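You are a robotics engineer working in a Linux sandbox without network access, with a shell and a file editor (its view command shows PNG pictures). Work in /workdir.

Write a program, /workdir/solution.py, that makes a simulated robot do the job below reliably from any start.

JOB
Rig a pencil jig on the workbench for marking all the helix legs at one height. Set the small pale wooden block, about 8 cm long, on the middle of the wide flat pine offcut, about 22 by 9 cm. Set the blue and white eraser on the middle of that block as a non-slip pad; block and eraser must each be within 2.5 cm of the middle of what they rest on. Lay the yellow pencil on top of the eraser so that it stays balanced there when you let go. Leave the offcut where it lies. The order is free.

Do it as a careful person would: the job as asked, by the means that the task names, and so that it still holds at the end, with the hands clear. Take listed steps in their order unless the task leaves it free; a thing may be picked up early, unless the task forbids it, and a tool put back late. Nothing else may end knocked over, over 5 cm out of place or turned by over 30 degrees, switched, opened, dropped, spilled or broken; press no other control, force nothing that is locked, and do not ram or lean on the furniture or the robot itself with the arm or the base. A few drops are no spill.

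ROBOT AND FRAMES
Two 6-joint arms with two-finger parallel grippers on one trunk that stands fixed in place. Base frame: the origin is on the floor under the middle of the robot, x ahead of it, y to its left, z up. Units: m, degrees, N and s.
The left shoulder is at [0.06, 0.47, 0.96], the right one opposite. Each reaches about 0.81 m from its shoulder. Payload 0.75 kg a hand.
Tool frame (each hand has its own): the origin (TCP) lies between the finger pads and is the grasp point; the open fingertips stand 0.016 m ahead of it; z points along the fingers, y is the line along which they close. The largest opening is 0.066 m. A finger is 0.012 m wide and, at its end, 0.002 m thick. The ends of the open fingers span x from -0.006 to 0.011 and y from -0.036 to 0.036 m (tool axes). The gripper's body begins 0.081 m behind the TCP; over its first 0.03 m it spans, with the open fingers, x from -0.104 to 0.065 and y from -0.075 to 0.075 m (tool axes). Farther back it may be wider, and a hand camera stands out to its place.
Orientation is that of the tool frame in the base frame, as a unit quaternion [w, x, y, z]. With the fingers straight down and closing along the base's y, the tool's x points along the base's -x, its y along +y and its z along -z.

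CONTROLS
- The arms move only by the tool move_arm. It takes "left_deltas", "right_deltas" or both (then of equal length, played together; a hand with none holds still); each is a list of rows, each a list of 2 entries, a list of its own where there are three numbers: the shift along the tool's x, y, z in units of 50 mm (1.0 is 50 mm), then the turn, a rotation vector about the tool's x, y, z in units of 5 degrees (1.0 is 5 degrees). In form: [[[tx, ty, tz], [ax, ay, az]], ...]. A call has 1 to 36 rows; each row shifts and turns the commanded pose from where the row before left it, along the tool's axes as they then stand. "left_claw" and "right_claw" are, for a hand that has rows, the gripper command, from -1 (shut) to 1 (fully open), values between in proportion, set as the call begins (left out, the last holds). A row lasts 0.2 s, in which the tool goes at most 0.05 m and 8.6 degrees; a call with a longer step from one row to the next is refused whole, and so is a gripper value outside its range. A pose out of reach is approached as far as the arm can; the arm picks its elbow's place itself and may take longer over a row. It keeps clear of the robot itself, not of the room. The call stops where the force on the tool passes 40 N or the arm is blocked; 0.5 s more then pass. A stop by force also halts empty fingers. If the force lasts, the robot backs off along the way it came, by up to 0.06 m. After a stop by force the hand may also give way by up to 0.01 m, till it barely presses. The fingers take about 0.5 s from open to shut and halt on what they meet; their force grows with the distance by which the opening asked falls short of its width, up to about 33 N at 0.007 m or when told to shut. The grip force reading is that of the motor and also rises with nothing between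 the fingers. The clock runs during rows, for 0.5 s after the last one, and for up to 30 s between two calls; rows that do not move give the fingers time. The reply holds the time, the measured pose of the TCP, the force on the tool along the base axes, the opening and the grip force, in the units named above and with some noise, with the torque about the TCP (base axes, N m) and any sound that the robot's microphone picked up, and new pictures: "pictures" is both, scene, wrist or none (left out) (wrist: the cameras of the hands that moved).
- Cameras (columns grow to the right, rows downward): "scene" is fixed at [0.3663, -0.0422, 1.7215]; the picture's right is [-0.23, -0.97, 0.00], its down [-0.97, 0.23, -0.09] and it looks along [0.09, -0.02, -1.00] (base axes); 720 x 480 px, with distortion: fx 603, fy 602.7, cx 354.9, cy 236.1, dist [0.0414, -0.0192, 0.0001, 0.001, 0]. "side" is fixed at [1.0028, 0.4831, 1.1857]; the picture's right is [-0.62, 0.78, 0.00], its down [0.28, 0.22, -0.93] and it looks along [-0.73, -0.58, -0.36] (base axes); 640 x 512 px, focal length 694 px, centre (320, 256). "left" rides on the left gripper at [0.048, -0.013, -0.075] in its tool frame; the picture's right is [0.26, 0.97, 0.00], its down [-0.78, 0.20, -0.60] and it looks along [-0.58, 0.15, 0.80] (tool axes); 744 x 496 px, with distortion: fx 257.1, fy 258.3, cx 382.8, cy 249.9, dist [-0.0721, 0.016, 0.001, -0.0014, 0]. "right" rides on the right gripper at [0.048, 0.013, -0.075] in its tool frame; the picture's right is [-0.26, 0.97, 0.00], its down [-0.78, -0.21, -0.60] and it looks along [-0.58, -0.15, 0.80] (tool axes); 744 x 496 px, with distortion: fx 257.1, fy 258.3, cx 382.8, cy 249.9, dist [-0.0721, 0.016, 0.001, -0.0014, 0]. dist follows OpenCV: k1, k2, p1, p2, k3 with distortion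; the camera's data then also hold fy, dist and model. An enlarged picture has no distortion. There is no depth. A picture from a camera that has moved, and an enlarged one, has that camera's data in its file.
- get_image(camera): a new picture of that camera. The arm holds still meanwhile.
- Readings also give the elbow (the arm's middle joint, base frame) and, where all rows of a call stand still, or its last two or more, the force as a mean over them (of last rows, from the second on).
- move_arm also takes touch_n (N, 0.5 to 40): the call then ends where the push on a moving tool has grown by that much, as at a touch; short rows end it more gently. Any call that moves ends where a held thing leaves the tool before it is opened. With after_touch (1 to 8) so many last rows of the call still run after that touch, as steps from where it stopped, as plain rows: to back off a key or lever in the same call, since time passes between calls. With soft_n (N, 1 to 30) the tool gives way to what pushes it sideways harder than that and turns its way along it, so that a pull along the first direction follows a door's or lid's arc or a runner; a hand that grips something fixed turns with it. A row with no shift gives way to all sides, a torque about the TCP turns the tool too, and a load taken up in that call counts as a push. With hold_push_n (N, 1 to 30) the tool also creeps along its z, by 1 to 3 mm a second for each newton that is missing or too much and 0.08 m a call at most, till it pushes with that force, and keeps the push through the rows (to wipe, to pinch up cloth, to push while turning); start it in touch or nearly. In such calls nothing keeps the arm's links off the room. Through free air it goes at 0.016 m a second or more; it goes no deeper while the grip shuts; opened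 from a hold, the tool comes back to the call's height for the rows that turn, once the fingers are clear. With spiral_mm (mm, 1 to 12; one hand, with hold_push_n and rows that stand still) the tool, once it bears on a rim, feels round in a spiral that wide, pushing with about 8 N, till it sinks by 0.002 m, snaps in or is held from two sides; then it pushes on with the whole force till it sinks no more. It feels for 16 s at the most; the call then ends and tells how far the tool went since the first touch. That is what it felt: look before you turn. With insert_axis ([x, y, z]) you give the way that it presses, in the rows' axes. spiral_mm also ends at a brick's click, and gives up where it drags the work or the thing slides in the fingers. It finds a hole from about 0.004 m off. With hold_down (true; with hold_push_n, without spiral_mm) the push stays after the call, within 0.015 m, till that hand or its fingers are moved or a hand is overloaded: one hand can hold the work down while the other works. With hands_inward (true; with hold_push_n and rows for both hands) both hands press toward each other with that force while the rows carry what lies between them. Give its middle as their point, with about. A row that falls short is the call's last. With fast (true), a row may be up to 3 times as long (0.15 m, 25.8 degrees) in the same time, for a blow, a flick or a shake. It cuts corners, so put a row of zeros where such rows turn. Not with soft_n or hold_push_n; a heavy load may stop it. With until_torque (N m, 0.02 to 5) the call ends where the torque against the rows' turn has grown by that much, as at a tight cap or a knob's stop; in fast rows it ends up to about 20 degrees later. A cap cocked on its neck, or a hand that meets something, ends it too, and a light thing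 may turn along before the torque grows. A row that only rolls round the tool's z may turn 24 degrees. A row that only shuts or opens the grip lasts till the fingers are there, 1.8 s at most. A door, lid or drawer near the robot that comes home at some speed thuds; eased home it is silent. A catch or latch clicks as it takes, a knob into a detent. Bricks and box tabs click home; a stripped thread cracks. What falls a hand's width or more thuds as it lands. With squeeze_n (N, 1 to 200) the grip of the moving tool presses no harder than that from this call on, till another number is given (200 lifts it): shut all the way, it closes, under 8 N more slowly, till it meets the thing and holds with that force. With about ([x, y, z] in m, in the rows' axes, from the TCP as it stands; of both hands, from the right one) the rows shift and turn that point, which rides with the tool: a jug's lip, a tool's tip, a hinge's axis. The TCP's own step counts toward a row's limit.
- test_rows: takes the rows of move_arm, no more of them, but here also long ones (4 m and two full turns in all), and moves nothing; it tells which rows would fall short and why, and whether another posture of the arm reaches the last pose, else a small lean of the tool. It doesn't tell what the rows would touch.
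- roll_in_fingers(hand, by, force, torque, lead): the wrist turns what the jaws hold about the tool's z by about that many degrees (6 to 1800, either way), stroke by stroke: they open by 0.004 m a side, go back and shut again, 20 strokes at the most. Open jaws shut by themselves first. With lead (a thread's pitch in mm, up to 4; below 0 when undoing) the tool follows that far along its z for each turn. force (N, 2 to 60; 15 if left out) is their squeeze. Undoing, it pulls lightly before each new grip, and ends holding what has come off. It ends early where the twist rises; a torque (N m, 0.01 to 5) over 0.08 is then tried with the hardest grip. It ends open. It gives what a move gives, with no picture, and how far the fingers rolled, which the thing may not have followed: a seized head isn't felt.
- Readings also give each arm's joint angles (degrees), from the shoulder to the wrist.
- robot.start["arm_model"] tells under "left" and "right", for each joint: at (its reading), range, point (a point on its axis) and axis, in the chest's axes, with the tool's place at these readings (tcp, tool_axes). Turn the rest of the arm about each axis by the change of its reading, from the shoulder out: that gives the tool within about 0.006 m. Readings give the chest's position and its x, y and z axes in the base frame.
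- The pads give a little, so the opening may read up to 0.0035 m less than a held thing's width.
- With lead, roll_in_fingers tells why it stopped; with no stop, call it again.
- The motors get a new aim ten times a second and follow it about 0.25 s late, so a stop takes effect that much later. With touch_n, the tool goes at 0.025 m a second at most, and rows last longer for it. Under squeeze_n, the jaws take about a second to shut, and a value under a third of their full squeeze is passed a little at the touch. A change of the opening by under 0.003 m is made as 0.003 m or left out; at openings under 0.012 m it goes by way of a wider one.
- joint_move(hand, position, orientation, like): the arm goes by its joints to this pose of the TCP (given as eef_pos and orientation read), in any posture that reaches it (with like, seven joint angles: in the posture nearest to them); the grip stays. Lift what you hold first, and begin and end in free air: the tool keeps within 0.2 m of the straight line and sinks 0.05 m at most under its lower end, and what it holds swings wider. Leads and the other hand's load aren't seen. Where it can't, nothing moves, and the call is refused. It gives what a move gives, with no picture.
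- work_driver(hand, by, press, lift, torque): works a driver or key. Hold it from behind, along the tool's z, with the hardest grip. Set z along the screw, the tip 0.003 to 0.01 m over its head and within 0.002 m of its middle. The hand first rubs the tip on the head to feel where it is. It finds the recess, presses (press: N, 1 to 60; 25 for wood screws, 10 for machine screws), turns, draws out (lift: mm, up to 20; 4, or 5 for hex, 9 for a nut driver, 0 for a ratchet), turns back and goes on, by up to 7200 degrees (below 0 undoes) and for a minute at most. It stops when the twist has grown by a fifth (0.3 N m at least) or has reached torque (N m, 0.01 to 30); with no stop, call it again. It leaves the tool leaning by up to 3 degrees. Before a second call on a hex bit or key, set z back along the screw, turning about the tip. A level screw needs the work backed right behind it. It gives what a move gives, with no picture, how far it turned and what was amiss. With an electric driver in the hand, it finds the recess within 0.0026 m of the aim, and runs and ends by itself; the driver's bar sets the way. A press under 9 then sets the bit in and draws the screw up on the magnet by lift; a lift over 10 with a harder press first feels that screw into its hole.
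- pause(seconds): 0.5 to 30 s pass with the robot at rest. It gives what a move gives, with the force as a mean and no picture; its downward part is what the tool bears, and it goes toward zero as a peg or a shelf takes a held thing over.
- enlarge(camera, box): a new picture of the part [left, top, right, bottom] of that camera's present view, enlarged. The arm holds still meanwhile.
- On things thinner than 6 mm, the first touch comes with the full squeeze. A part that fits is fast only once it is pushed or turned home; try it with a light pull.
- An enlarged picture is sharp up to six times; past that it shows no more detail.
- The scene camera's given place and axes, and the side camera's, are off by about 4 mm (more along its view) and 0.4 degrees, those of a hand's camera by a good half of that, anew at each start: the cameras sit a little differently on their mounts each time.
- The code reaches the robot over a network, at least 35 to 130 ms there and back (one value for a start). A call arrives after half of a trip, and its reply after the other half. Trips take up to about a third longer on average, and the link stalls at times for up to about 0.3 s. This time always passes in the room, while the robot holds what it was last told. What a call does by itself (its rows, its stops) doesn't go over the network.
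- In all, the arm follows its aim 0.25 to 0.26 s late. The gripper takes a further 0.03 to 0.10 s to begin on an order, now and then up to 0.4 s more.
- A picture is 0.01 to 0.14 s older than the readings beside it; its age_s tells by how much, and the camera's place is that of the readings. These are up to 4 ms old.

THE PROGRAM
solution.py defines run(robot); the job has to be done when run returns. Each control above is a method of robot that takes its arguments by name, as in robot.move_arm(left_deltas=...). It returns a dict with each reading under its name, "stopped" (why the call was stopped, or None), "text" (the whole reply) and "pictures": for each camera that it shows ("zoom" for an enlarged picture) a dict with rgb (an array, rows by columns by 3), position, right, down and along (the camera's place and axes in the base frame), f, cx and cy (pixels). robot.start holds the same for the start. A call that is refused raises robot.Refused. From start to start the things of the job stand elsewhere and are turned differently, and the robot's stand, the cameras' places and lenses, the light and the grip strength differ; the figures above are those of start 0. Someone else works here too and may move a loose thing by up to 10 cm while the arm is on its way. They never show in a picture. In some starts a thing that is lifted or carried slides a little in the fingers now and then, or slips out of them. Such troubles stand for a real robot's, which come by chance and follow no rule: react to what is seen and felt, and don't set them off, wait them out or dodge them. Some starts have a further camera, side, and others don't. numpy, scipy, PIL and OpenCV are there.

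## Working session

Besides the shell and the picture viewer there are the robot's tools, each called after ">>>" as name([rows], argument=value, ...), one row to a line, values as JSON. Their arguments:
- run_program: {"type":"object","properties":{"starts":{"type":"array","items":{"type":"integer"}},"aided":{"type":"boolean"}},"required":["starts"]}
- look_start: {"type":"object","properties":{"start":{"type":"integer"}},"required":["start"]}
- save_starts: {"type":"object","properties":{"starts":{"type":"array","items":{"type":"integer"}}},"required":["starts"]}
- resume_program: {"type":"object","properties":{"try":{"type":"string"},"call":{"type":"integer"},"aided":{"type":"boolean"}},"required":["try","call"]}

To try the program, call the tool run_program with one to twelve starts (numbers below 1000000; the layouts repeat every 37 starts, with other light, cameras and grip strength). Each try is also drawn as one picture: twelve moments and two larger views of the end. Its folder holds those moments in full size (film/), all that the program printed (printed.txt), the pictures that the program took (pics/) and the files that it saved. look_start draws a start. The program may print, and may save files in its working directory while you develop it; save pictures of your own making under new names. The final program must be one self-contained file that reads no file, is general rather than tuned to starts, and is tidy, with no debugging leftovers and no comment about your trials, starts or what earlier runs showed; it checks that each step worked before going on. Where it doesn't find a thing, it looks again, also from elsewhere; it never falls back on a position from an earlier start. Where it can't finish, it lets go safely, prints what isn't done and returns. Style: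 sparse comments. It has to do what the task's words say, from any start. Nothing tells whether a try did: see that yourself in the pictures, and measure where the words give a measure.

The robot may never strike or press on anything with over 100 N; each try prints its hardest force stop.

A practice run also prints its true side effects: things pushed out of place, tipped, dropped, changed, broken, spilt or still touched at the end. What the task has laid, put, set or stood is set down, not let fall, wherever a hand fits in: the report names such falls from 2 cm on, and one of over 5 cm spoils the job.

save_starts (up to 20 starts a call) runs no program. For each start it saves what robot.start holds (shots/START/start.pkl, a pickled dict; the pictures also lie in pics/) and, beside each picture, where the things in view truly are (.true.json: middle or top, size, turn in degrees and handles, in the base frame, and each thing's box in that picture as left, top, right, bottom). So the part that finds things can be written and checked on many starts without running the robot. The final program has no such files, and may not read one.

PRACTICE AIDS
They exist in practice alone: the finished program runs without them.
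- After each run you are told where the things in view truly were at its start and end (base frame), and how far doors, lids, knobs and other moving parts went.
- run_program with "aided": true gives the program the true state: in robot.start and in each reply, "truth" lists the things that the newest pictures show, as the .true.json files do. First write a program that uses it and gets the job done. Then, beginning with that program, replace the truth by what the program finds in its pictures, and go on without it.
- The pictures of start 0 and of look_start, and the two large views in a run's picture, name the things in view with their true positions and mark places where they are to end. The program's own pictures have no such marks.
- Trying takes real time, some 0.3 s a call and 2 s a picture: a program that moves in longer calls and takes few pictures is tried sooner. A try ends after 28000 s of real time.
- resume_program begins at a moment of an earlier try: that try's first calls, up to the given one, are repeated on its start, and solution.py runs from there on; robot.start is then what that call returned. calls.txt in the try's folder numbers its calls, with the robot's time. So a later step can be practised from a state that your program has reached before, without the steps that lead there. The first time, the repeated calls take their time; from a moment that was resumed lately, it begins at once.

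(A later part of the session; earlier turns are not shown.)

>>> run_program(starts=[135,136,137,138,139,140,141,142,143,144,145,146], aided=true)

```text
start 135: the program ran to its end; ended at 202 s after 154 calls; force stops 0; side effects: none; picture: runs/022_start135/film.png
truly, at the start (base frame, m): riser block middle [0.63, -0.069, 0.819], turned 0.0 degrees; pine offcut middle [0.5, 0.057, 0.809], turned -14.0 degrees; eraser middle [0.504, -0.284, 0.806], turned 0.0 degrees; pencil middle [0.54, 0.209, 0.803], turned 133.0 degrees
truly, at the end (base frame, m): riser block middle [0.502, 0.059, 0.838], turned 70.0 degrees; pine offcut middle [0.5, 0.057, 0.809], turned -14.0 degrees; eraser middle [0.508, 0.062, 0.863], turned 68.0 degrees; pencil middle [0.508, 0.064, 0.872], turned 82.0 degrees
truly, parts that move: first batten screw turns from 0 (shut) to 1800 (open) degrees: -0 at the start, -0 to -0 on the way, -0 at the end; second batten screw turns from 0 (shut) to 1800 (open) degrees: 1440 at the start, 1440 to 1440 on the way, 1440 at the end; second screw shank slides from 0 (shut) to 14 (open) mm: 11.2 at the start, 11.2 to 11.2 on the way, 11.2 at the end
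Trouble: the eraser isn't where it should be.
The jig is rigged.

start 136: the program ran to its end; ended at 198 s after 158 calls; force stops 0; side effects: none; picture: runs/022_start136/film.png
truly, at the start (base frame, m): riser block middle [0.601, -0.021, 0.819], turned 0.0 degrees; pine offcut middle [0.474, 0.036, 0.809], turned -78.0 degrees; eraser middle [0.425, -0.143, 0.806], turned 0.0 degrees; pencil middle [0.603, 0.241, 0.803], turned -131.0 degrees
truly, at the end (base frame, m): riser block middle [0.477, 0.035, 0.838], turned 85.0 degrees; pine offcut middle [0.474, 0.036, 0.809], turned -78.0 degrees; eraser middle [0.477, 0.037, 0.863], turned 72.0 degrees; pencil middle [0.479, 0.038, 0.872], turned 83.0 degrees
truly, parts that move: first batten screw turns from 0 (shut) to 1800 (open) degrees: -0 at the start, -0 to -0 on the way, -0 at the end; second screw shank slides from 0 (shut) to 14 (open) mm: 11.2 at the start, 11.2 to 11.2 on the way, 11.2 at the end
The jig is rigged.

start 137: the program ran to its end; ended at 172 s after 142 calls; force stops 0; side effects: none; picture: runs/022_start137/film.png
truly, at the start (base frame, m): riser block middle [0.481, -0.092, 0.819], turned 0.0 degrees; pine offcut middle [0.591, 0.024, 0.809], turned -178.0 degrees; eraser middle [0.677, -0.184, 0.806], turned 0.0 degrees; pencil middle [0.592, 0.251, 0.803], turned -7.0 degrees
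truly, at the end (base frame, m): riser block middle [0.592, 0.023, 0.838], turned -35.0 degrees; pine offcut middle [0.591, 0.024, 0.809], turned -178.0 degrees; eraser middle [0.593, 0.021, 0.863], turned 40.0 degrees; pencil middle [0.596, 0.019, 0.872], turned -6.0 degrees
truly, parts that move: first batten screw turns from 0 (shut) to 1800 (open) degrees: -0 at the start, -0 to -0 on the way, -0 at the end
The jig is rigged.

start 138: the program ran to its end; ended at 333 s after 274 calls; force stops 0; side effects: none; picture: runs/022_start138/film.png
truly, at the start (base frame, m): riser block middle [0.626, -0.216, 0.819], turned 0.0 degrees; pine offcut middle [0.539, -0.042, 0.809], turned 178.0 degrees; eraser middle [0.493, -0.238, 0.806], turned 0.0 degrees; pencil middle [0.483, 0.175, 0.803], turned -144.0 degrees
truly, at the end (base frame, m): riser block middle [0.54, -0.038, 0.838], turned 38.0 degrees; pine offcut middle [0.539, -0.042, 0.809], turned 178.0 degrees; eraser middle [0.536, -0.038, 0.863], turned 45.0 degrees; pencil middle [0.536, -0.036, 0.872], turned 46.0 degrees
truly, parts that move: first batten screw turns from 0 (shut) to 1800 (open) degrees: -0 at the start, -0 to -0 on the way, -0 at the end
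[79 94] STOPPED stopped in row 5 (right hand): the held thing left the tool; the commanded pose is now the measured one
Trouble: the eraser isn't in the fingers.
[116 137] STOPPED stopped in row 7 (right hand): the held thing left the tool; the commanded pose is now the measured one
Trouble: the eraser isn't in the fingers.
The jig is rigged.

start 139: the program ran to its end; ended at 267 s after 216 calls; force stops 0; side effects: none; picture: runs/022_start139/film.png
truly, at the start (base frame, m): riser block middle [0.538, 0.026, 0.819], turned 0.0 degrees; pine offcut middle [0.567, 0.132, 0.809], turned -2.0 degrees; eraser middle [0.665, -0.162, 0.806], turned 0.0 degrees; pencil middle [0.57, 0.319, 0.803], turned -131.0 degrees
truly, at the end (base frame, m): riser block middle [0.568, 0.129, 0.838], turned -23.0 degrees; pine offcut middle [0.567, 0.132, 0.809], turned -2.0 degrees; eraser middle [0.568, 0.127, 0.863], turned 158.0 degrees; pencil middle [0.572, 0.125, 0.872], turned 157.0 degrees
truly, parts that move: second batten screw turns from 0 (shut) to 1800 (open) degrees: 1440 at the start, 1440 to 1440 on the way, 1440 at the end; third batten screw turns from 0 (shut) to 1800 (open) degrees: 1440 at the start, 1440 to 1440 on the way, 1440 at the end; first batten screw turns from 0 (shut) to 1800 (open) degrees: -0 at the start, -0 to -0 on the way, -0 at the end; fourth batten screw turns from 0 (shut) to 1800 (open) degrees: -0 at the start, -0 to -0 on the way, -0 at the end
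The jig is rigged.

start 140: the program ran to its end; ended at 259 s after 209 calls; force stops 0; side effects: none; picture: runs/022_start140/film.png
truly, at the start (base frame, m): riser block middle [0.546, -0.163, 0.819], turned 0.0 degrees; pine offcut middle [0.57, -0.01, 0.809], turned 0.0 degrees; eraser middle [0.68, -0.121, 0.806], turned 0.0 degrees; pencil middle [0.636, 0.159, 0.803], turned -155.0 degrees
truly, at the end (base frame, m): riser block middle [0.574, -0.009, 0.838], turned 38.0 degrees; pine offcut middle [0.57, -0.01, 0.809], turned 0.0 degrees; eraser middle [0.578, -0.008, 0.863], turned 46.0 degrees; pencil middle [0.573, -0.01, 0.872], turned 174.0 degrees
truly, parts that move: first batten screw turns from 0 (shut) to 1800 (open) degrees: -0 at the start, -0 to -0 on the way, -0 at the end; second batten screw turns from 0 (shut) to 1800 (open) degrees: 1440 at the start, 1440 to 1440 on the way, 1440 at the end; second screw shank slides from 0 (shut) to 14 (open) mm: 11.2 at the start, 11.2 to 11.2 on the way, 11.2 at the end
[72 91] STOPPED stopped in row 7 (right hand): the held thing left the tool; the commanded pose is now the measured one
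Trouble: the eraser isn't in the fingers.
[96 125] STOPPED stopped in row 6 (right hand): the held thing left the tool; the commanded pose is now the measured one
Trouble: the eraser isn't in the fingers.
The jig is rigged.

start 141: the program ran to its end; ended at 184 s after 155 calls; force stops 0; side effects: none; picture: runs/022_start141/film.png
truly, at the start (base frame, m): riser block middle [0.592, 0.011, 0.819], turned 0.0 degrees; pine offcut middle [0.513, 0.121, 0.809], turned 177.0 degrees; eraser middle [0.486, -0.052, 0.806], turned 0.0 degrees; pencil middle [0.532, 0.254, 0.803], turned -41.0 degrees
truly, at the end (base frame, m): riser block middle [0.514, 0.119, 0.838], turned 6.0 degrees; pine offcut middle [0.513, 0.121, 0.809], turned 177.0 degrees; eraser middle [0.518, 0.117, 0.863], turned 7.0 degrees; pencil middle [0.522, 0.115, 0.872], turned 6.0 degrees
truly, parts that move: first batten screw turns from 0 (shut) to 1800 (open) degrees: -0 at the start, -0 to -0 on the way, -0 at the end; second batten screw turns from 0 (shut) to 1800 (open) degrees: 1440 at the start, 1440 to 1440 on the way, 1440 at the end; second screw shank slides from 0 (shut) to 14 (open) mm: 11.2 at the start, 11.2 to 11.2 on the way, 11.2 at the end
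The jig is rigged.

start 142: the program ran to its end; ended at 177 s after 137 calls; force stops 0; side effects: none; picture: runs/022_start142/film.png
truly, at the start (base frame, m): riser block middle [0.612, 0.047, 0.819], turned 0.0 degrees; pine offcut middle [0.592, 0.166, 0.809], turned 0.0 degrees; eraser middle [0.587, -0.022, 0.806], turned 0.0 degrees; pencil middle [0.44, 0.313, 0.803], turned -93.0 degrees
truly, at the end (base frame, m): riser block middle [0.589, 0.164, 0.838], turned -10.0 degrees; pine offcut middle [0.592, 0.166, 0.809], turned 0.0 degrees; eraser middle [0.585, 0.164, 0.863], turned -10.0 degrees; pencil middle [0.589, 0.163, 0.872], turned -16.0 degrees
truly, parts that move: first batten screw turns from 0 (shut) to 1800 (open) degrees: -0 at the start, -0 to -0 on the way, -0 at the end; second screw shank slides from 0 (shut) to 14 (open) mm: 11.2 at the start, 11.2 to 11.2 on the way, 11.2 at the end
The jig is rigged.

start 143: the program ran to its end; ended at 190 s after 148 calls; force stops 0; side effects: none; picture: runs/022_start143/film.png
truly, at the start (base frame, m): riser block middle [0.628, -0.112, 0.819], turned 0.0 degrees; pine offcut middle [0.489, -0.048, 0.809], turned 74.0 degrees; eraser middle [0.51, -0.19, 0.806], turned 0.0 degrees; pencil middle [0.504, 0.291, 0.803], turned 148.0 degrees
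truly, at the end (base frame, m): riser block middle [0.491, -0.044, 0.838], turned 103.0 degrees; pine offcut middle [0.49, -0.043, 0.809], turned 75.0 degrees; eraser middle [0.494, -0.049, 0.863], turned 97.0 degrees; pencil middle [0.497, -0.05, 0.872], turned 110.0 degrees
truly, parts that move: first batten screw turns from 0 (shut) to 1800 (open) degrees: -0 at the start, -0 to -0 on the way, -0 at the end; second batten screw turns from 0 (shut) to 1800 (open) degrees: 1440 at the start, 1440 to 1440 on the way, 1440 at the end
The jig is rigged.

start 144: the program ran to its end; ended at 268 s after 230 calls; force stops 0; side effects: none; picture: runs/022_start144/film.png
truly, at the start (base frame, m): riser block middle [0.439, 0.025, 0.819], turned 0.0 degrees; pine offcut middle [0.587, 0.144, 0.809], turned 10.0 degrees; eraser middle [0.614, -0.07, 0.806], turned 0.0 degrees; pencil middle [0.572, 0.235, 0.803], turned -6.0 degrees
truly, at the end (base frame, m): riser block middle [0.591, 0.14, 0.838], turned -26.0 degrees; pine offcut middle [0.587, 0.144, 0.809], turned 10.0 degrees; eraser middle [0.587, 0.137, 0.863], turned 146.0 degrees; pencil middle [0.585, 0.133, 0.872], turned -32.0 degrees
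truly, parts that move: second batten screw turns from 0 (shut) to 1800 (open) degrees: 1440 at the start, 1440 to 1440 on the way, 1440 at the end; third batten screw turns from 0 (shut) to 1800 (open) degrees: 1440 at the start, 1440 to 1440 on the way, 1440 at the end; first batten screw turns from 0 (shut) to 1800 (open) degrees: -0 at the start, -0 to -0 on the way, -0 at the end; second screw shank slides from 0 (shut) to 14 (open) mm: 11.2 at the start, 11.2 to 11.2 on the way, 11.2 at the end
Trouble: the eraser isn't where it should be.
The jig is rigged.

start 145: the program ran to its end; ended at 202 s after 165 calls; force stops 0; side effects: none; picture: runs/022_start145/film.png
truly, at the start (base frame, m): riser block middle [0.491, 0.081, 0.819], turned 0.0 degrees; pine offcut middle [0.505, 0.181, 0.809], turned 8.0 degrees; eraser middle [0.515, -0.076, 0.806], turned 0.0 degrees; pencil middle [0.485, 0.373, 0.803], turned -117.0 degrees
truly, at the end (base frame, m): riser block middle [0.508, 0.174, 0.838], turned -15.0 degrees; pine offcut middle [0.505, 0.181, 0.809], turned 8.0 degrees; eraser middle [0.51, 0.165, 0.863], turned -22.0 degrees; pencil middle [0.506, 0.162, 0.872], turned 158.0 degrees
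truly, parts that move: first batten screw turns from 0 (shut) to 1800 (open) degrees: -0 at the start, -0 to -0 on the way, -0 at the end
Trouble: the eraser isn't where it should be.
The jig is rigged.

start 146: the program ran to its end; ended at 176 s after 138 calls; force stops 0; side effects: none; picture: runs/022_start146/film.png
truly, at the start (base frame, m): riser block middle [0.451, -0.092, 0.819], turned 0.0 degrees; pine offcut middle [0.514, 0.067, 0.809], turned -122.0 degrees; eraser middle [0.658, -0.114, 0.806], turned 0.0 degrees; pencil middle [0.571, 0.297, 0.803], turned 177.0 degrees
truly, at the end (base frame, m): riser block middle [0.516, 0.067, 0.838], turned 65.0 degrees; pine offcut middle [0.514, 0.067, 0.809], turned -122.0 degrees; eraser middle [0.517, 0.065, 0.863], turned 65.0 degrees; pencil middle [0.514, 0.063, 0.872], turned 80.0 degrees
truly, parts that move: first batten screw turns from 0 (shut) to 1800 (open) degrees: -0 at the start, -0 to -0 on the way, -0 at the end; second screw shank slides from 0 (shut) to 14 (open) mm: 11.2 at the start, 11.2 to 11.2 on the way, 11.2 at the end; fourth batten screw turns from 0 (shut) to 1800 (open) degrees: -0 at the start, -0 to -0 on the way, -0 at the end
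The jig is rigged.
```

```bash
cd /workdir && ls && wc -l src/* && tail -n 80 runs/022_start143/log.txt
```

```text
dev
pics
runs
shots
solution.py
src
start0
   79 src/00_head.py
  307 src/10_vision.py
  197 src/20_survey.py
  181 src/30_arm.py
  234 src/40_plan.py
  323 src/50_job.py
 1321 total
[113 147] LOOK pencil rot [-0.4  0.8  1.2] t [ 9.6 -7.1 -3.8] off 0.74 blo 0.71 era 0.33 pen 0.60 
[114 149]   go left err [-1.4 -4.3  1.2] reach 0.370 lag [-0.09  0.39  0.26  5.21 -0.81 -4.58] sag [ 0.  -0.7  0.   0.   0.   0. ] [2.7, 0.0, 5.7] 0.036
[115 149] LOOK pencil rot [-0.5  0.8  1. ] t [10.2 -8.5 -4.4] off 0.71 blo 0.63 era nan pen 0.58 
[116 151]   lower [-2.3 -5.  28.7] [ 0.01  0.38  0.34  1.17 -0.41 -0.57] [-0.1, 1.9, 4.8]
[117 151]   lower [-2.8 -5.4 27.9] [ 0.04  0.55  0.34  0.92 -0.68 -0.09] [-0.1, 1.3, 5.3]
[118 152]   lower [-3.1 -5.9 25.3] [ 0.03  0.45  0.4   1.73 -0.9  -1.03] [1.5, 1.0, 4.6]
[119 153]   lower [-3.3 -5.9 23.2] [-0.04  0.42  0.35  2.98 -1.02 -2.37] [-0.2, 1.1, 5.2]
[120 154]   lower [-2.2 -5.8 22. ] [-0.    0.45  0.35  3.66 -0.7  -3.19] [2.3, 0.1, 4.3]
[121 154]   lower [-2.4 -6.3 20.3] [ 0.01  0.46  0.31  4.78 -0.79 -4.25] [2.9, 0.8, 3.5]
[122 155]   lower [-2.1 -6.3 19.6] [-0.01  0.61  0.39  4.23 -1.   -3.66] [0.0, 0.6, 6.6]
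[123 156]   lower [-1.7 -6.4 19.5] [ 0.01  0.83  0.32  4.66 -0.96 -3.93] [-3.0, 2.3, 9.6]
[124 157]   lower [-1.6 -6.4 19.2] [ 0.12  1.07  0.31  3.01 -0.9  -2.97] [-8.4, 2.2, 10.2]
[124 157]   contact 2.1
[126 161]   grip 0.0066 [ 0.9 -2.9  1.3]
[127 164]   go left err [-2.3 -3.6  1.1] reach 0.392 lag [-0.27 -1.61 -0.31  2.27 -0.53 -1.98] sag [ 0.  -0.7  0.   0.   0.   0. ] [-1.3, -0.7, -10.9] 0.0066
[128 167]   go left err [ 3.9  2.9 -1.3] reach 0.573 lag [-0.28  0.41 -0.52  0.61  0.16 -0.08] sag [-0.11 -0.64  0.05  2.12 -0.42 -1.86] [-21.0, 22.0, -3.9] 0.0066
[129 167] LOOK eraser rot [-0.4 -0.6  2. ] t [ 6.7 -5.4 -6.9] off 0.69 blo 0.50 era 0.53 held [ -4.1   2.7 -13.6] [0.18  0.008 0.007]
[130 169]   go left err [-0.4  0.3 -2.9] reach 0.576 lag [ 0.13  0.42 -0.42 -0.06 -0.32  0.34] sag [-0.12 -0.62 -0.12  0.76 -0.01 -0.2 ] [-20.6, 21.7, -0.7] 0.0066
[131 169] LOOK eraser rot [ 0.1 -0.7  2.4] t [ 6.7 -6.1 -5.7] off 0.67 blo 0.47 era 0.48 held [ -4.3   2.8 -13.8] [0.18  0.008 0.007]
[132 169] SLIDE [-8.1  0.  -0. ] q 0.46 true [-8.3  3.4 28. ]
[133 172]   go left err [-1.5  0.3 -1.9] reach 0.582 lag [-0.09  0.53 -0.69 -0.01 -0.13 -0.01] sag [-0.03 -0.77 -0.06  0.09 -0.15  0.22] [-18.4, 21.9, 0.2] 0.0066
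[134 173]   lower [-1.1 -0.7 33.2] [-0.05  0.46  0.22  0.04 -0.19  0.31] [6.5, -6.1, 5.9]
[135 174]   lower [-1.1 -1.1 31.2] [-0.06  0.24  0.65  0.18 -0.55  0.18] [2.3, -2.3, 5.7]
[136 174]   lower [-1.1 -1.1 30. ] [-0.05  0.28  0.73  0.16 -0.68  0.22] [2.2, -2.4, 5.3]
[137 175]   lower [-0.6 -1.5 28.4] [-0.05  0.08  1.18  0.11 -0.95  0.28] [2.0, -2.2, 6.1]
[138 176]   lower [-0.4 -1.8 28.1] [-0.03  0.19  1.24  0.07 -0.98  0.37] [2.3, -1.8, 5.5]
[139 177]   lower [-0.2 -2.5 27.6] [-0.02  0.37  1.03  0.31 -0.62  0.2 ] [5.8, -4.7, 7.8]
[140 178]   lower [-0.1 -2.6 27.7] [-0.01  0.46  1.25  0.21 -0.91  0.41] [-2.4, 1.8, 8.1]
[140 178]   contact 3.1
[141 178]   ease 1.6 [-0.02 -1.17  0.39  0.29 -0.46 -0.04] [-14.5, 16.0, -4.3]
[141 178]   release [ 0.7 -3.7  6. ]
[142 178]   true before release pencil [0.496, -0.05, 0.876] [0.18, 0.008, 0.007]
[144 182]   go left err [ 1.2 -0.8  1.1] reach 0.587 lag [-0.34 -2.18 -0.55  1.07  0.22 -0.88] sag [ 0.01 -0.78 -0.29  0.12 -0.24  0.11] [-0.1, 0.1, -9.0] 0.0236
[144 182] PLACED pencil err [-2.1  1.8 -4. ] yaw 2.5
[145 184]   go left err [-0.2 -0.3  0.1] reach 0.587 lag [-0.07 -2.29  0.1   0.08 -0.01  0.22] sag [-0.18 -0.86 -0.21  0.92  0.05 -0.76] [18.9, -21.4, 1.2] 0.0236
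[146 189]   go left err [-0.2 -0.9  4.3] reach 0.337 lag [-0.51 -1.43  0.39  1.32  0.12 -0.91] sag [-0.01 -0.98 -0.    0.23 -0.09  0.1 ] [12.0, 1.2, 2.4] 0.0236
[147 189]   try pencil False eraser 0.68
[147 189]   find pencil 0.68
[147 189]   try eraser False block 0.61
[147 189]   try eraser False block 0.44
[147 189]   try eraser False block 0.56
[147 189]   try eraser False block 0.41
[147 189]   try eraser True block 0.61
[147 189]   find eraser 1.51
[147 189]   guess offcut 1.0
[147 189]   try offcut False bench 0.8
[147 189]   try offcut True bench 0.8
[147 189]   find offcut 0.86
[147 189]   guess block 0.3
[147 189]   try block True offcut 0.48
[147 189]   find block 0.54
[147 189]   try eraser False block 0.61
[147 189]   try eraser False block 0.44
[147 189]   try eraser False block 0.56
[147 189]   try eraser False block 0.41
[147 189]   try eraser True block 0.61
[147 189]   find eraser 1.51
[147 189]   try pencil False eraser 0.68
[147 189]   find pencil 0.68
[148 189]   try pencil False eraser 0.69
[148 189]   find pencil 0.69
[148 189]   try eraser False block 0.61
[148 189]   try eraser False block 0.48
[148 189]   try eraser False block 0.58
[148 189]   try eraser False block 0.44
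[148 189]   try eraser True block 0.61
[148 189]   find eraser 1.55
[148 189]   guess block 0.32
[148 189]   try block True offcut 0.52
[148 189]   find block 0.58
[148 189]   try eraser False block 0.61
[148 189]   try eraser False block 0.48
[148 189]   try eraser False block 0.58
[148 189]   try eraser False block 0.44
[148 189]   try eraser True block 0.61
[148 189]   find eraser 1.55
[148 189]   try pencil False eraser 0.69
[148 189]   find pencil 0.69
[148 189] SURVEY offcut [ 0.483 -0.038  0.81 ] 75 on bench [-7, 5, 1] | block [ 0.485 -0.039  0.838] 102 on offcut [-6, 5, 0] | eraser [ 0.488 -0.045  0.863] 97 on block [-6, 4, 0] | pencil [ 0.491 -0.048  0.873] 110 on eraser [-6, 2, 1]
The jig is rigged.
```

```bash
cd /workdir && cat src/50_job.py
```

```text
# ---------------------------------------------------------------- the job

TRAVEL_Z = 0.95
SQUEEZE = 20.0
MOST_MOVES = 16


class Sight:
    """Follows from look to look where the things lie as one arm's readings would have it."""

    def __init__(self, robot, arm, things, earlier=None):
        self.robot, self.arm, self.things = robot, arm, things
        self.covariance = doubts([(0.002, 0.001, 2.5) if thing.rests_on != "an edge" else (0.004, 0.006, 5.0)
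                                  for thing in things], camera=(3.5, 0.009))
        self.mean = np.zeros(len(self.covariance))
        if earlier:
            self.mean[3:6] = 0.6 * earlier.mean[3:6]
        self.fit, self.well_seen = None, set()

    def take_last(self):
        """The last thing leaves the bench with the hand, which is about to change its posture."""
        self.things, self.mean = self.things[:-1], self.mean[:-4] * 0.7
        self.covariance = self.covariance[:-4, :-4] + doubts([(0.0, 0.0, 0.0)] * len(self.things), camera=(2.5, 0.006))

    def look(self, name=None, held=None):
        """Takes a picture; raises Retry if it shows that the named thing isn't in its place."""
        view = View(self.robot.get_image(camera=self.arm.side)["pictures"][self.arm.side])
        view.hide_fingers()
        if held and held.name == "pencil":
            view.hide(view.silhouette(replace(held, size=held.size * [0.9, 1, 1]), 0.008) & (view.blue < -0.25), 3)
        elif held:
            view.hide(view.silhouette(held, 0.004), 3)
        covariance = self.covariance + doubts([(0.0007, 0.0003, 0.7)] * len(self.things), camera=(0.6, 0.0015))
        self.fit = Fit(view, self.things, covariance, self.mean, self.arm.position).solve(tries=2000)
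        self.mean, self.covariance = self.fit.values(), self.fit.covariance()
        log_look(self, name)
        if name is None:
            return None
        index = [thing.name for thing in self.things].index(name)
        quality = self.fit.quality(index)
        if quality < (0.14 if held or name in self.well_seen else 0.33):
            raise Retry(f"the {name} isn't where it should be", lost=name)
        if quality > 0.48:
            self.well_seen.add(name)
        return self.fit.thing(index)

    def reading_at(self, point):
        """What the arm will read at a point of the last look: the hand is askew, but the arm's motion isn't."""
        return (point - self.fit.pivot) @ self.fit.turn() + self.fit.pivot

    def located_picture(self):
        """A picture with its camera's pose set right by the things that are known."""
        if self.things:
            self.look()
        picture = dict(self.robot.get_image(camera=self.arm.side)["pictures"][self.arm.side])
        turn, pivot = Rotation.from_rotvec(self.mean[:3]).as_matrix(), self.arm.position
        picture["position"] = (picture["position"] - pivot - self.mean[3:6]) @ turn + pivot
        picture.update({axis: picture[axis] @ turn for axis in ("right", "down", "along")})
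        return picture


def in_place(thing, base, leeway):
    along, across, _ = np.abs(base.local(thing.centre))
    if thing.rests_on != base.name or thing.on_its_side:
        return False
    if thing.name == "pencil":
        return along < base.size[0] / 2 - 0.002 and across < base.size[1] / 2 - 0.001
    sideways = leeway if thing.name == "block" else min(0.7 * leeway, base.size[1] / 2 - 0.003)
    return np.hypot(along, across) < leeway and across < sideways


class Job:
    def __init__(self, robot):
        self.robot = robot
        self.arms = {side: Arm(robot, side) for side in SIDES}
        self.things, self.room, self.overview = {}, None, None
        self.failed = {name: [] for name in SIZES}
        self.placings = dict.fromkeys(SIZES, 0)
        self.sight, self.way_back, self.refuted = None, None, None
        self.vain_searches = 0

    def park(self, arm):
        place = np.array([0.33, np.sign(SHOULDERS[arm.side][1]) * 0.52, 1.0])
        if np.linalg.norm(arm.position - place) > 0.04:
            if arm.position[2] < TRAVEL_Z - 0.02:
                arm.go(np.r_[arm.position[:2], TRAVEL_Z], arm.axes, 0.015, tolerance=0.02)
            arm.go(place, tool_axes(0, 10), 0.04, tolerance=0.03)

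    def withdraw(self):
        """Puts back what a hand still holds, and takes both arms out of the scene camera's view."""
        for arm in self.arms.values():
            if arm.holding:
                start, axes, level = self.way_back
                arm.go(np.r_[arm.position[:2], level], arm.axes, 0.012)
                arm.go(np.r_[start[:2], level], axes)
                arm.go(start + 0.02 * UP, axes, 0.01)
                self.release(arm, start, axes)
        for arm in self.arms.values():
            self.park(arm)

    def close_up(self, centre, radius):
        corners = self.overview.project(centre + radius * np.array([[1, 1, 0], [1, -1, 0], [-1, 1, 0], [-1, -1, 0]]))
        box = np.clip([corners.min(axis=0), corners.max(axis=0)], 0, self.overview.shape[::-1])
        return self.robot.enlarge(camera="scene", box=box.ravel().astype(int).tolist())["pictures"]["zoom"]

    def search(self, things):
        """Looks for missing things with each hand from above the bench, and gives those that it finds."""
        marks, found = {name: thing for name, thing in things.items() if thing.rests_on == "bench"}, {}
        for arm in self.arms.values():
            for y in (0.7, 0.25):
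                if len(things | found) < len(SIZES):
                    arm.go(np.array([0.47, y * SHOULDERS[arm.side][1], 1.0]), tool_axes(0, 10), 0.04, tolerance=0.03)
                    picture = Sight(self.robot, arm, list(marks.values()), self.sight).located_picture()
                    seen = find_all(picture, marks | found, self.things, least=0.7)
                    found = {name: thing for name, thing in seen.items() if name not in things}
            self.park(arm)
        return found

    def overhead_survey(self, known):
        picture = self.robot.get_image(camera="scene")["pictures"]["scene"]
        self.overview, things = View(picture), find_all(picture, known, self.things)
        sure = known | {name: thing for name, thing in things.items()
                        if thing.rests_on == self.things.get(name, thing).rests_on == "bench"}
        if "offcut" in things and len(sure) < len(SIZES):
            things |= find_all(self.close_up(things["offcut"].centre + 0.04 * UP, 0.11), sure, self.things)
        return things

    def survey(self):
        things, wrong, self.refuted = self.overhead_survey({}), self.refuted, None
        # What shows again where a close look didn't find it lies lower than it seems, or is something else.
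        if wrong and wrong.name in things and np.linalg.norm(things[wrong.name].centre - wrong.centre) < 0.004:
            thing = things.pop(wrong.name)
            if thing.rests_on in things:
                lower = [other for other in things.values() if other.top < thing.foot - 0.005]
                things[thing.name] = rested(thing, self.overview.position, lower)
        log_forget(things)
        if len(things) < len(SIZES):
            things = self.overhead_survey(self.search(things))
        log_survey(things)
        if len(things) < len(SIZES):
            self.vain_searches += 1
            raise Retry("can't see the " + " and the ".join(name for name in SIZES if name not in things))
        self.things, self.room = things, room_map(self.overview, things)

    def unfinished(self):
        """Steps still to do. A thing is held to a closer measure while it is easy to set right."""
        steps = []
        for name, base in STEPS:
            leeway = 0.022 if bears_something(name, self.things) or self.placings[name] > 1 else 0.015
            if not {name, base} <= set(self.things) or not in_place(self.things[name], self.things[base], leeway):
                steps.append((name, base))
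        return steps

    def next_move(self):
        """The thing to move, and its base, or None if it only has to be laid aside for now."""
        name, base = self.unfinished()[0]
        support = self.things[base]
        landing = replace(self.things[name], centre=support.centre, yaw=support.yaw)
        for later in list(SIZES)[list(SIZES).index(name) + 1:]:
            thing = self.things[later]
            if (clearance(thing.rim(), [self.things[name]]) < 0.002
                    or thing.top > support.top - 0.002 and clearance(thing.rim(), [landing]) < 0.02):
                name, base = later, None
        thing = self.things[name]
        return name, None if thing.rests_on == "an edge" or thing.on_its_side else base

    def approach(self, planner, grasp, offset):
        """Brings the hand, look by look, to just above its place at the thing, and gives that pose."""
        def pose(seen):
            heading = grasp.heading + (seen.yaw - thing.yaw if grasp.opening else 0.0)
            return np.r_[seen.centre[:2], seen.foot] + offset(heading), tool_axes(heading, grasp.tilt)

        thing, arm = planner.thing, self.arms[grasp.side]
        self.sight = Sight(self.robot, arm, planner.others + [thing], self.sight)
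        goal, axes = pose(thing)
        arm.grip(grasp.opening)
        goal = np.r_[goal[:2] - 0.02 * turn_z(grasp.heading)[:2, 0], max(goal[2] + 0.09, TRAVEL_Z - 0.02)]
        for step, height in ((0.04, 0.0), (0.01, 0.05), (0.01, 0.025), (0.005, 0.01)):
            arm.go(goal + height * UP, axes, step)
            goal, axes = pose(self.sight.look(thing.name))
            goal = self.sight.reading_at(goal)
        return goal, axes

    def pick(self, planner, grasp):
        thing, arm = planner.thing, self.arms[grasp.side]
        goal, axes = self.approach(planner, grasp,
                                   lambda heading: grasp_offset(heading, grasp.tilt, grasp.depth, thing.name))
        tips = thing.centre + np.outer([-0.5, 0.5], axes[:, 1]) * grasp.opening
        support = self.things.get(thing.rests_on)
        floor = thing.rests_on == "bench" or support and support.distance(tips, 2).min() < -0.003
        if thing.name == "block":
            beyond = 0.0
        else:
            beyond = 0.018 if floor else 0.003 if thing.rests_on == "an edge" else -0.001
        contact = arm.lower(goal - beyond * UP, axes)
        log("  contact", contact and round((contact - goal[2] + grasp.depth) * 1000, 1))
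        if contact is not None and contact > goal[2] + 0.008:
            raise Retry(f"the fingers met something above the {thing.name}")
        if thing.name == "pencil":
            arm.relieve()
        elif contact is not None:
            arm.ease(contact + 0.002)
        del self.things[thing.name]
        arm.grip(0.0, squeeze_n=SQUEEZE)
        log("  grip", arm.width, ((arm.position - goal) * 1000).round(1))
        if not -0.005 < arm.width - thing.size[1] < (-0.0002 if thing.name == "pencil" else 0.003):
            arm.grip(grasp.opening)
            raise Retry(f"the fingers didn't shut on the {thing.name}")
        arm.holding = thing.name

    def release(self, arm, goal, axes, highest=np.inf):
        """Sets the held thing down by touch, and opens once the fingertips no longer press on anything."""
        contact = arm.lower(goal - 0.025 * UP, axes)
        log("  contact", contact and round((contact - goal[2]) * 1000, 1))
        if contact is None or not -0.012 < contact - goal[2] < highest:
            raise Retry(f"the {arm.holding} doesn't come to rest where it should")
        arm.ease(contact + 0.0013)
        log("  release", ((arm.position - goal) * 1000).round(1))
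        log_truth(self.robot, arm)
        arm.holding = None
        arm.grip(arm.width + 0.017)
        arm.go(arm.position + 0.035 * UP, axes, 0.007)

    def pencil_slide(self, heading, height):
        """From the eraser's middle to the held pencil's, along the pencil, as the scene camera sees its ends."""
        pencil = Thing("pencil", self.things["eraser"].centre + height * UP, heading, np.array(SIZES["pencil"]))
        view = View(self.close_up(pencil.centre, 0.11))
        view.hide_fingers()
        fit = Fit(view, [pencil], doubts([(0.012, 0.0, 3.0)])).solve(tries=1000)
        log_slide(fit, pencil, self)
        slide = pencil.local(fit.thing().centre)[0]
        return pencil.axes[:, 0] * (slide if fit.quality() > SEEN and abs(slide) > 0.004 else 0.0)

    def transfer(self, planner, grasp):
        thing, name, arm = planner.thing, planner.name, self.arms[grasp.side]
        _, spot, heading, final = planner.destination(grasp.side, grasp.tilt, grasp.depth)
        log("PLAN", name, grasp.side, "heading %.0f skew %.0f tilt %.0f" % (grasp.heading, wrap(grasp.heading - thing.yaw, 180), grasp.tilt), grasp.opening, "->", spot, heading, final, "cross %.0f" % wrap(heading - planner.base.yaw, 180))
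        base = planner.base.name if final else None
        self.pick(planner, grasp)
        self.sight.take_last()

        offset, axes = grasp_offset(heading, grasp.tilt, grasp.depth, name), tool_axes(heading, grasp.tilt)
        level = max(max(other.top for other in planner.others) + 0.035, spot[2] + HOVER, thing.foot + 0.03) + offset[2]
        self.way_back = arm.position, arm.axes, level
        arm.go(np.r_[arm.position[:2], level], arm.axes, 0.012)
        arm.go(np.r_[(spot + offset)[:2], level + 0.005], axes)
        for height in (0.025, 0.012):
            now = heading_of(arm.axes)
            middle = arm.position - grasp_offset(now, grasp.tilt, grasp.depth, name) + thing.size[2] / 2 * UP
            seen = self.sight.look(base, Thing(name, middle, now, thing.size))
            if final:
                goal = self.sight.reading_at(seen.centre + offset) + seen.size[2] / 2 * UP
            else:
                goal = self.sight.reading_at(self.sight.fit.as_read(spot) + offset)
            if base == "eraser" and height < 0.02:
                goal -= self.pencil_slide(heading, arm.position[2] - goal[2] + 0.01)
            arm.go(goal + height * UP, axes, 0.008 if height > 0.02 else 0.004)
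        self.release(arm, goal, axes, 0.015 if final else np.inf)
        self.placings[name] += final
        yaw = heading + 180 * (abs(wrap(thing.yaw - grasp.heading)) > 90)
        self.things[name] = Thing(name, spot + thing.size[2] / 2 * UP, yaw, thing.size, rests_on=base or "bench")
        log_placed(self.things, name)

    def nudge(self, planner):
        grasp, tip, shift = planner.nudge()
        thing, arm = planner.thing, self.arms[grasp.side]
        log("PLAN nudge", thing.name, grasp, tip, shift)
        goal, axes = self.approach(planner, grasp, lambda heading: tip - tool_axes(heading, grasp.tilt) @ FINGERTIP)
        del self.things[thing.name]
        if shift[2] > 0:
            arm.go(goal, axes, 0.004)
        elif arm.lower(goal - 0.018 * UP, axes) is None:
            raise Retry(f"the fingers didn't meet the {thing.name}")
        arm.send(arm.course(arm.within_reach(arm.position + shift, axes), axes, 0.003))
        log("  nudged", ((arm.position - goal - shift) * 1000).round(1), arm.reply[arm.side + "_wrist_force"])

    def advance(self):
        name, base = self.next_move()
        planner = Planner(self.things, name, base, self.room)
        thing = planner.thing
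        grasp = None if thing.on_its_side and thing.rests_on == "bench" else planner.grasp(self.failed[name])
        if grasp is None:
            self.nudge(planner)
        else:
            self.failed[name].append(grasp)
            self.transfer(planner, grasp)
        self.failed[name].clear()

    def let_go(self):
        """Sets down what is still held right where the hand is."""
        for arm in self.arms.values():
            if arm.holding:
                with suppress(Retry, self.robot.Refused):
                    arm.lower(np.r_[arm.position[:2], BENCH_Z - 0.01], arm.axes)
                arm.holding = None
                arm.grip(OPEN)
        with suppress(Retry, self.robot.Refused):
            self.withdraw()

    def run(self):
        for moves in range(MOST_MOVES + 1):
            try:
                self.withdraw()
                self.survey()
                if not self.unfinished():
                    print("The jig is rigged.")
                    return
                if moves < MOST_MOVES:
                    self.advance()
            except (Retry, self.robot.Refused) as trouble:
                print(f"Trouble: {trouble}.")
                self.refuted = self.things.pop(getattr(trouble, "lost", None), None)
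                if self.vain_searches > 2:
                    break
        self.let_go()
        left = ", ".join(f"{name} on the {base}" for name, base in self.unfinished() or STEPS)
        print(f"Not done, or not seen to be done: {left}.")


def run(robot):
    Job(robot).run()
```

```bash
cd /workdir && grep -n "PLAN\|SURVEY\|PLACED\|contact\|release\|Trouble\|grip \|true before" runs/022_start143/log.txt | cut -c1-260; ls runs/022_start143; for s in 138 140; do echo == $s; grep -n "PLAN\|SURVEY\|PLACED\|contact\|Trouble\|grip " runs/022_start$s/log.txt | cut -c1-260; done
```

```text
23:[3 8] SURVEY offcut [ 0.482 -0.043  0.81 ] 74 on bench [-7, 5, 1] | block [ 0.621 -0.108  0.819] -0 on bench [-7, 4, 0] | eraser [ 0.502 -0.186  0.806] 360 on bench [-8, 4, 0] | pencil [0.499 0.297 0.804] 148 on bench [-5, 6, 1]
25:[3 8] PLAN block right heading 5 skew 5 tilt 40 0.066 -> [ 0.4823 -0.0433  0.819 ] 105.0 True cross 31
39:[17 26]   contact None
40:[18 28]   grip 0.0377 [ 0.7  1.  -1.2]
58:[35 48]   contact 0.5
66:[42 54]   release [2.5 1.6 2.7]
67:[43 54]   true before release block [0.49, -0.048, 0.841] [0.076, 0.038, 0.038]
69:[45 58] PLACED block err [-1.   0.  -3.5] yaw 3.0
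100:[49 66] SURVEY offcut [ 0.482 -0.043  0.81 ] 74 on bench [-7, 5, 1] | block [ 0.483 -0.044  0.838] 102 on offcut [-7, 5, 0] | eraser [ 0.502 -0.186  0.806] 361 on bench [-8, 4, 0] | pencil [0.499 0.297 0.804] 148 on bench [-5, 6, 1]
102:[49 66] PLAN eraser right heading 13 skew 12 tilt 31 0.042 -> [ 0.4831 -0.0441  0.857 ] 97.5 True cross -4
122:[69 91]   contact 1.7
135:[82 103]   grip 0.021 [4.2 2.  5. ]
147:[93 118]   contact 8.2
154:[99 123]   release [3.  1.8 9.5]
155:[100 123]   true before release eraser [0.493, -0.047, 0.864] [0.062, 0.022, 0.012]
157:[102 127] PLACED eraser err [-2.1  3.1 -1.5] yaw 1.5
198:[106 134] SURVEY offcut [ 0.483 -0.039  0.81 ] 75 on bench [-7, 4, 1] | block [ 0.484 -0.039  0.838] 102 on offcut [-7, 5, 0] | eraser [ 0.487 -0.044  0.863] 97 on block [-6, 4, 0] | pencil [0.499 0.297 0.804] 148 on bench [-5, 6, 1]
200:[106 134] PLAN pencil left heading -32 skew 0 tilt 34 0.036 -> [ 0.4869 -0.044   0.869 ] -67.5 True cross 16
218:[124 157]   contact 2.1
219:[126 161]   grip 0.0066 [ 0.9 -2.9  1.3]
234:[140 178]   contact 3.1
236:[141 178]   release [ 0.7 -3.7  6. ]
237:[142 178]   true before release pencil [0.496, -0.05, 0.876] [0.18, 0.008, 0.007]
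239:[144 182] PLACED pencil err [-2.1  1.8 -4. ] yaw 2.5
284:[148 189] SURVEY offcut [ 0.483 -0.038  0.81 ] 75 on bench [-7, 5, 1] | block [ 0.485 -0.039  0.838] 102 on offcut [-6, 5, 0] | eraser [ 0.488 -0.045  0.863] 97 on block [-6, 4, 0] | pencil [ 0.491 -0.048  0.873] 110 on eraser [-6, 2, 1]
calls.txt
film
film.png
log.pkl
log.txt
pics
printed.txt
solution.py
== 138
23:[3 7] SURVEY offcut [ 0.539 -0.044  0.81 ] 178 on bench [0, -2, 1] | block [ 0.626 -0.217  0.819] -0 on bench [0, -1, 0] | eraser [ 0.493 -0.24   0.806] 361 on bench [0, -2, 0] | pencil [0.484 0.174 0.804] 36 on bench [1, -1, 1]
25:[3 7] PLAN block right heading -0 skew 0 tilt 31 0.066 -> [ 0.5389 -0.0437  0.819 ] 37.5 True cross 39
39:[17 25]   contact None
40:[18 27]   grip 0.0375 [-0.5 -1.3 -2. ]
56:[33 42]   contact -0.5
70:[46 54] PLACED block err [-1.  -2.  -3.5] yaw -0.5
101:[50 60] SURVEY offcut [ 0.539 -0.044  0.81 ] 178 on bench [0, -2, 1] | block [ 0.54  -0.04   0.838] 38 on offcut [0, -1, 0] | eraser [ 0.493 -0.24   0.806] 361 on bench [0, -2, 0] | pencil [0.484 0.174 0.804] 36 on bench [1, -1, 1]
103:[50 60] PLAN eraser right heading 1 skew 0 tilt 31 0.056 -> [ 0.5401 -0.0401  0.857 ] 45.0 True cross 7
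121:[68 83]   contact -0.1
131:[78 92]   grip 0.0213 [ 0.3 -1.4  1.1]
133:Trouble: the eraser isn't in the fingers.
162:[83 100] SURVEY offcut [ 0.539 -0.044  0.81 ] 178 on bench [0, -2, 1] | block [ 0.54  -0.04   0.838] 38 on offcut [0, -1, 0] | eraser [ 0.489 -0.244  0.806] 360 on bench [0, -2, 0] | pencil [0.484 0.174 0.804] 36 on bench [1, -1, 1]
164:[83 100] PLAN eraser right heading -0 skew 0 tilt 31 0.056 -> [ 0.5401 -0.0401  0.857 ] 45.0 True cross 7
183:[102 123]   contact -0.3
196:[115 135]   grip 0.021 [1.  1.  0.9]
198:Trouble: the eraser isn't in the fingers.
227:[120 142] SURVEY offcut [ 0.539 -0.044  0.81 ] 178 on bench [0, -2, 1] | block [ 0.54  -0.04   0.838] 38 on offcut [0, -1, 0] | eraser [ 0.459 -0.242  0.806] 41 on bench [0, -2, 0] | pencil [0.484 0.174 0.804] 36 on bench [1, -1, 1]
229:[120 142] PLAN eraser right heading 41 skew 0 tilt 25 0.056 -> [ 0.5401 -0.0401  0.857 ] 45.0 True cross 7
249:[140 166]   contact -0.9
255:[146 173]   grip 0.0213 [ 6.1  1.9 -0.7]
271:[161 189]   contact 0.4
284:[173 200] PLACED eraser err [ 4.2  1.6 -1.5] yaw -1.0
326:[177 206] SURVEY offcut [ 0.539 -0.044  0.81 ] 178 on bench [0, -2, 1] | block [ 0.54  -0.04   0.838] 39 on offcut [0, -2, 0] | eraser [ 0.535 -0.041  0.863] 44 on block [0, -2, 0] | pencil [0.484 0.174 0.804] 36 on bench [1, -1, 1]
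328:[177 206] PLAN pencil left heading 36 skew 0 tilt 19 0.036 -> [0.47 0.1  0.8 ] -120.0 False cross 16
346:[195 229]   contact -2.5
347:[197 232]   grip 0.0067 [ 0.7 -3.4 -3.7]
360:[209 252]   contact 4.8
371:[219 261] PLACED pencil err [-3.  -5.3 -2. ] yaw 4.0
413:[223 269] SURVEY offcut [ 0.539 -0.044  0.81 ] 178 on bench [0, -2, 1] | block [ 0.54  -0.04   0.838] 39 on offcut [0, -2, 0] | eraser [ 0.535 -0.041  0.863] 44 on block [0, -2, 0] | pencil [0.473 0.103 0.804] 56 on bench [-1, -3, 1]
415:[223 269] PLAN pencil right heading 56 skew 0 tilt 43 0.036 -> [ 0.5347 -0.0412  0.869 ] 45.0 True cross 1
434:[242 295]   contact -2.7
435:[244 299]   grip 0.0067 [-4.2  3.6 -3.7]
452:[260 316]   contact -1.3
463:[270 325] PLACED pencil err [-1.3 -3.5 -1. ] yaw -1.0
509:[274 330] SURVEY offcut [ 0.539 -0.044  0.81 ] 178 on bench [0, -2, 1] | block [ 0.54  -0.04   0.838] 38 on offcut [0, -2, 0] | eraser [ 0.536 -0.04   0.863] 44 on block [0, -2, 0] | pencil [ 0.535 -0.039  0.873] 46 on eraser [-1, -3, 1]
== 140
23:[3 6] SURVEY offcut [ 0.572 -0.004  0.81 ] -0 on bench [2, 6, 1] | block [ 0.548 -0.156  0.819] -0 on bench [2, 7, 0] | eraser [ 0.681 -0.115  0.806] 360 on bench [1, 6, 0] | pencil [0.641 0.165 0.804] 25 on bench [5, 6, 1]
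25:[3 6] PLAN block right heading -0 skew 0 tilt 43 0.066 -> [ 0.5725 -0.0039  0.819 ] 37.5 True cross 38
39:[17 25]   contact None
40:[18 28]   grip 0.0372 [-0.1  0.6 -2. ]
57:[34 45]   contact 0.9
68:[44 54] PLACED block err [-3.  -3.  -2.5] yaw -2.5
99:[48 60] SURVEY offcut [ 0.573 -0.004  0.81 ] -0 on bench [3, 6, 1] | block [ 0.577 -0.003  0.838] 38 on offcut [3, 6, 0] | eraser [ 0.681 -0.115  0.806] 360 on bench [1, 6, 0] | pencil [0.641 0.165 0.804] 25 on bench [5, 6, 1]
101:[48 60] PLAN eraser right heading 12 skew 12 tilt 46 0.056 -> [ 0.5768 -0.0032  0.857 ] 45.0 True cross 7
118:[65 82]   contact 2.9
124:[71 89]   grip 0.0211 [3.2 1.  4. ]
126:Trouble: the eraser isn't in the fingers.
155:[76 97] SURVEY offcut [ 0.573 -0.004  0.81 ] -0 on bench [3, 6, 1] | block [ 0.577 -0.003  0.838] 38 on offcut [3, 6, 0] | eraser [ 0.654 -0.101  0.806] 360 on bench [2, 6, 0] | pencil [0.641 0.165 0.804] 25 on bench [5, 6, 1]
157:[76 97] PLAN eraser right heading 12 skew 12 tilt 46 0.056 -> [ 0.5768 -0.0032  0.857 ] 45.0 True cross 7
172:[91 118]   contact 3.4
176:[95 123]   grip 0.0211 [1.4 1.5 4.8]
178:Trouble: the eraser isn't in the fingers.
207:[100 131] SURVEY offcut [ 0.573 -0.004  0.81 ] -0 on bench [3, 6, 1] | block [ 0.577 -0.003  0.838] 38 on offcut [3, 6, 0] | eraser [ 0.646 -0.099  0.806] 353 on bench [1, 6, 0] | pencil [0.641 0.165 0.804] 25 on bench [5, 6, 1]
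209:[100 131] PLAN eraser right heading 11 skew 18 tilt 40 0.056 -> [ 0.5768 -0.0032  0.857 ] 45.0 True cross 7
225:[116 153]   contact 3.0
236:[127 164]   grip 0.0211 [2.1 1.3 6.6]
248:[138 177]   contact 7.0
263:[152 189] PLACED eraser err [-1.8 -3.4 -3.5] yaw -3.0
304:[156 195] SURVEY offcut [ 0.573 -0.004  0.81 ] -0 on bench [3, 6, 1] | block [ 0.577 -0.003  0.838] 38 on offcut [3, 6, 0] | eraser [ 0.58  -0.001  0.863] 45 on block [3, 6, 0] | pencil [0.641 0.165 0.804] 25 on bench [5, 6, 1]
306:[156 195] PLAN pencil left heading 18 skew -7 tilt 49 0.036 -> [ 0.5797 -0.0014  0.869 ] -7.5 True cross -52
325:[175 219]   contact -2.4
326:[177 223]   grip 0.0059 [ 2.3 -2.5 -4. ]
343:[193 240]   contact -1.0
356:[205 250] PLACED pencil err [ 5.1  3.4 -2. ] yaw -2.5
401:[209 257] SURVEY offcut [ 0.573 -0.004  0.81 ] -0 on bench [3, 6, 1] | block [ 0.577 -0.003  0.838] 38 on offcut [3, 6, 0] | eraser [ 0.581 -0.002  0.863] 45 on block [3, 6, 0] | pencil [ 0.577 -0.004  0.873] 173 on eraser [4, 6, 1]
```

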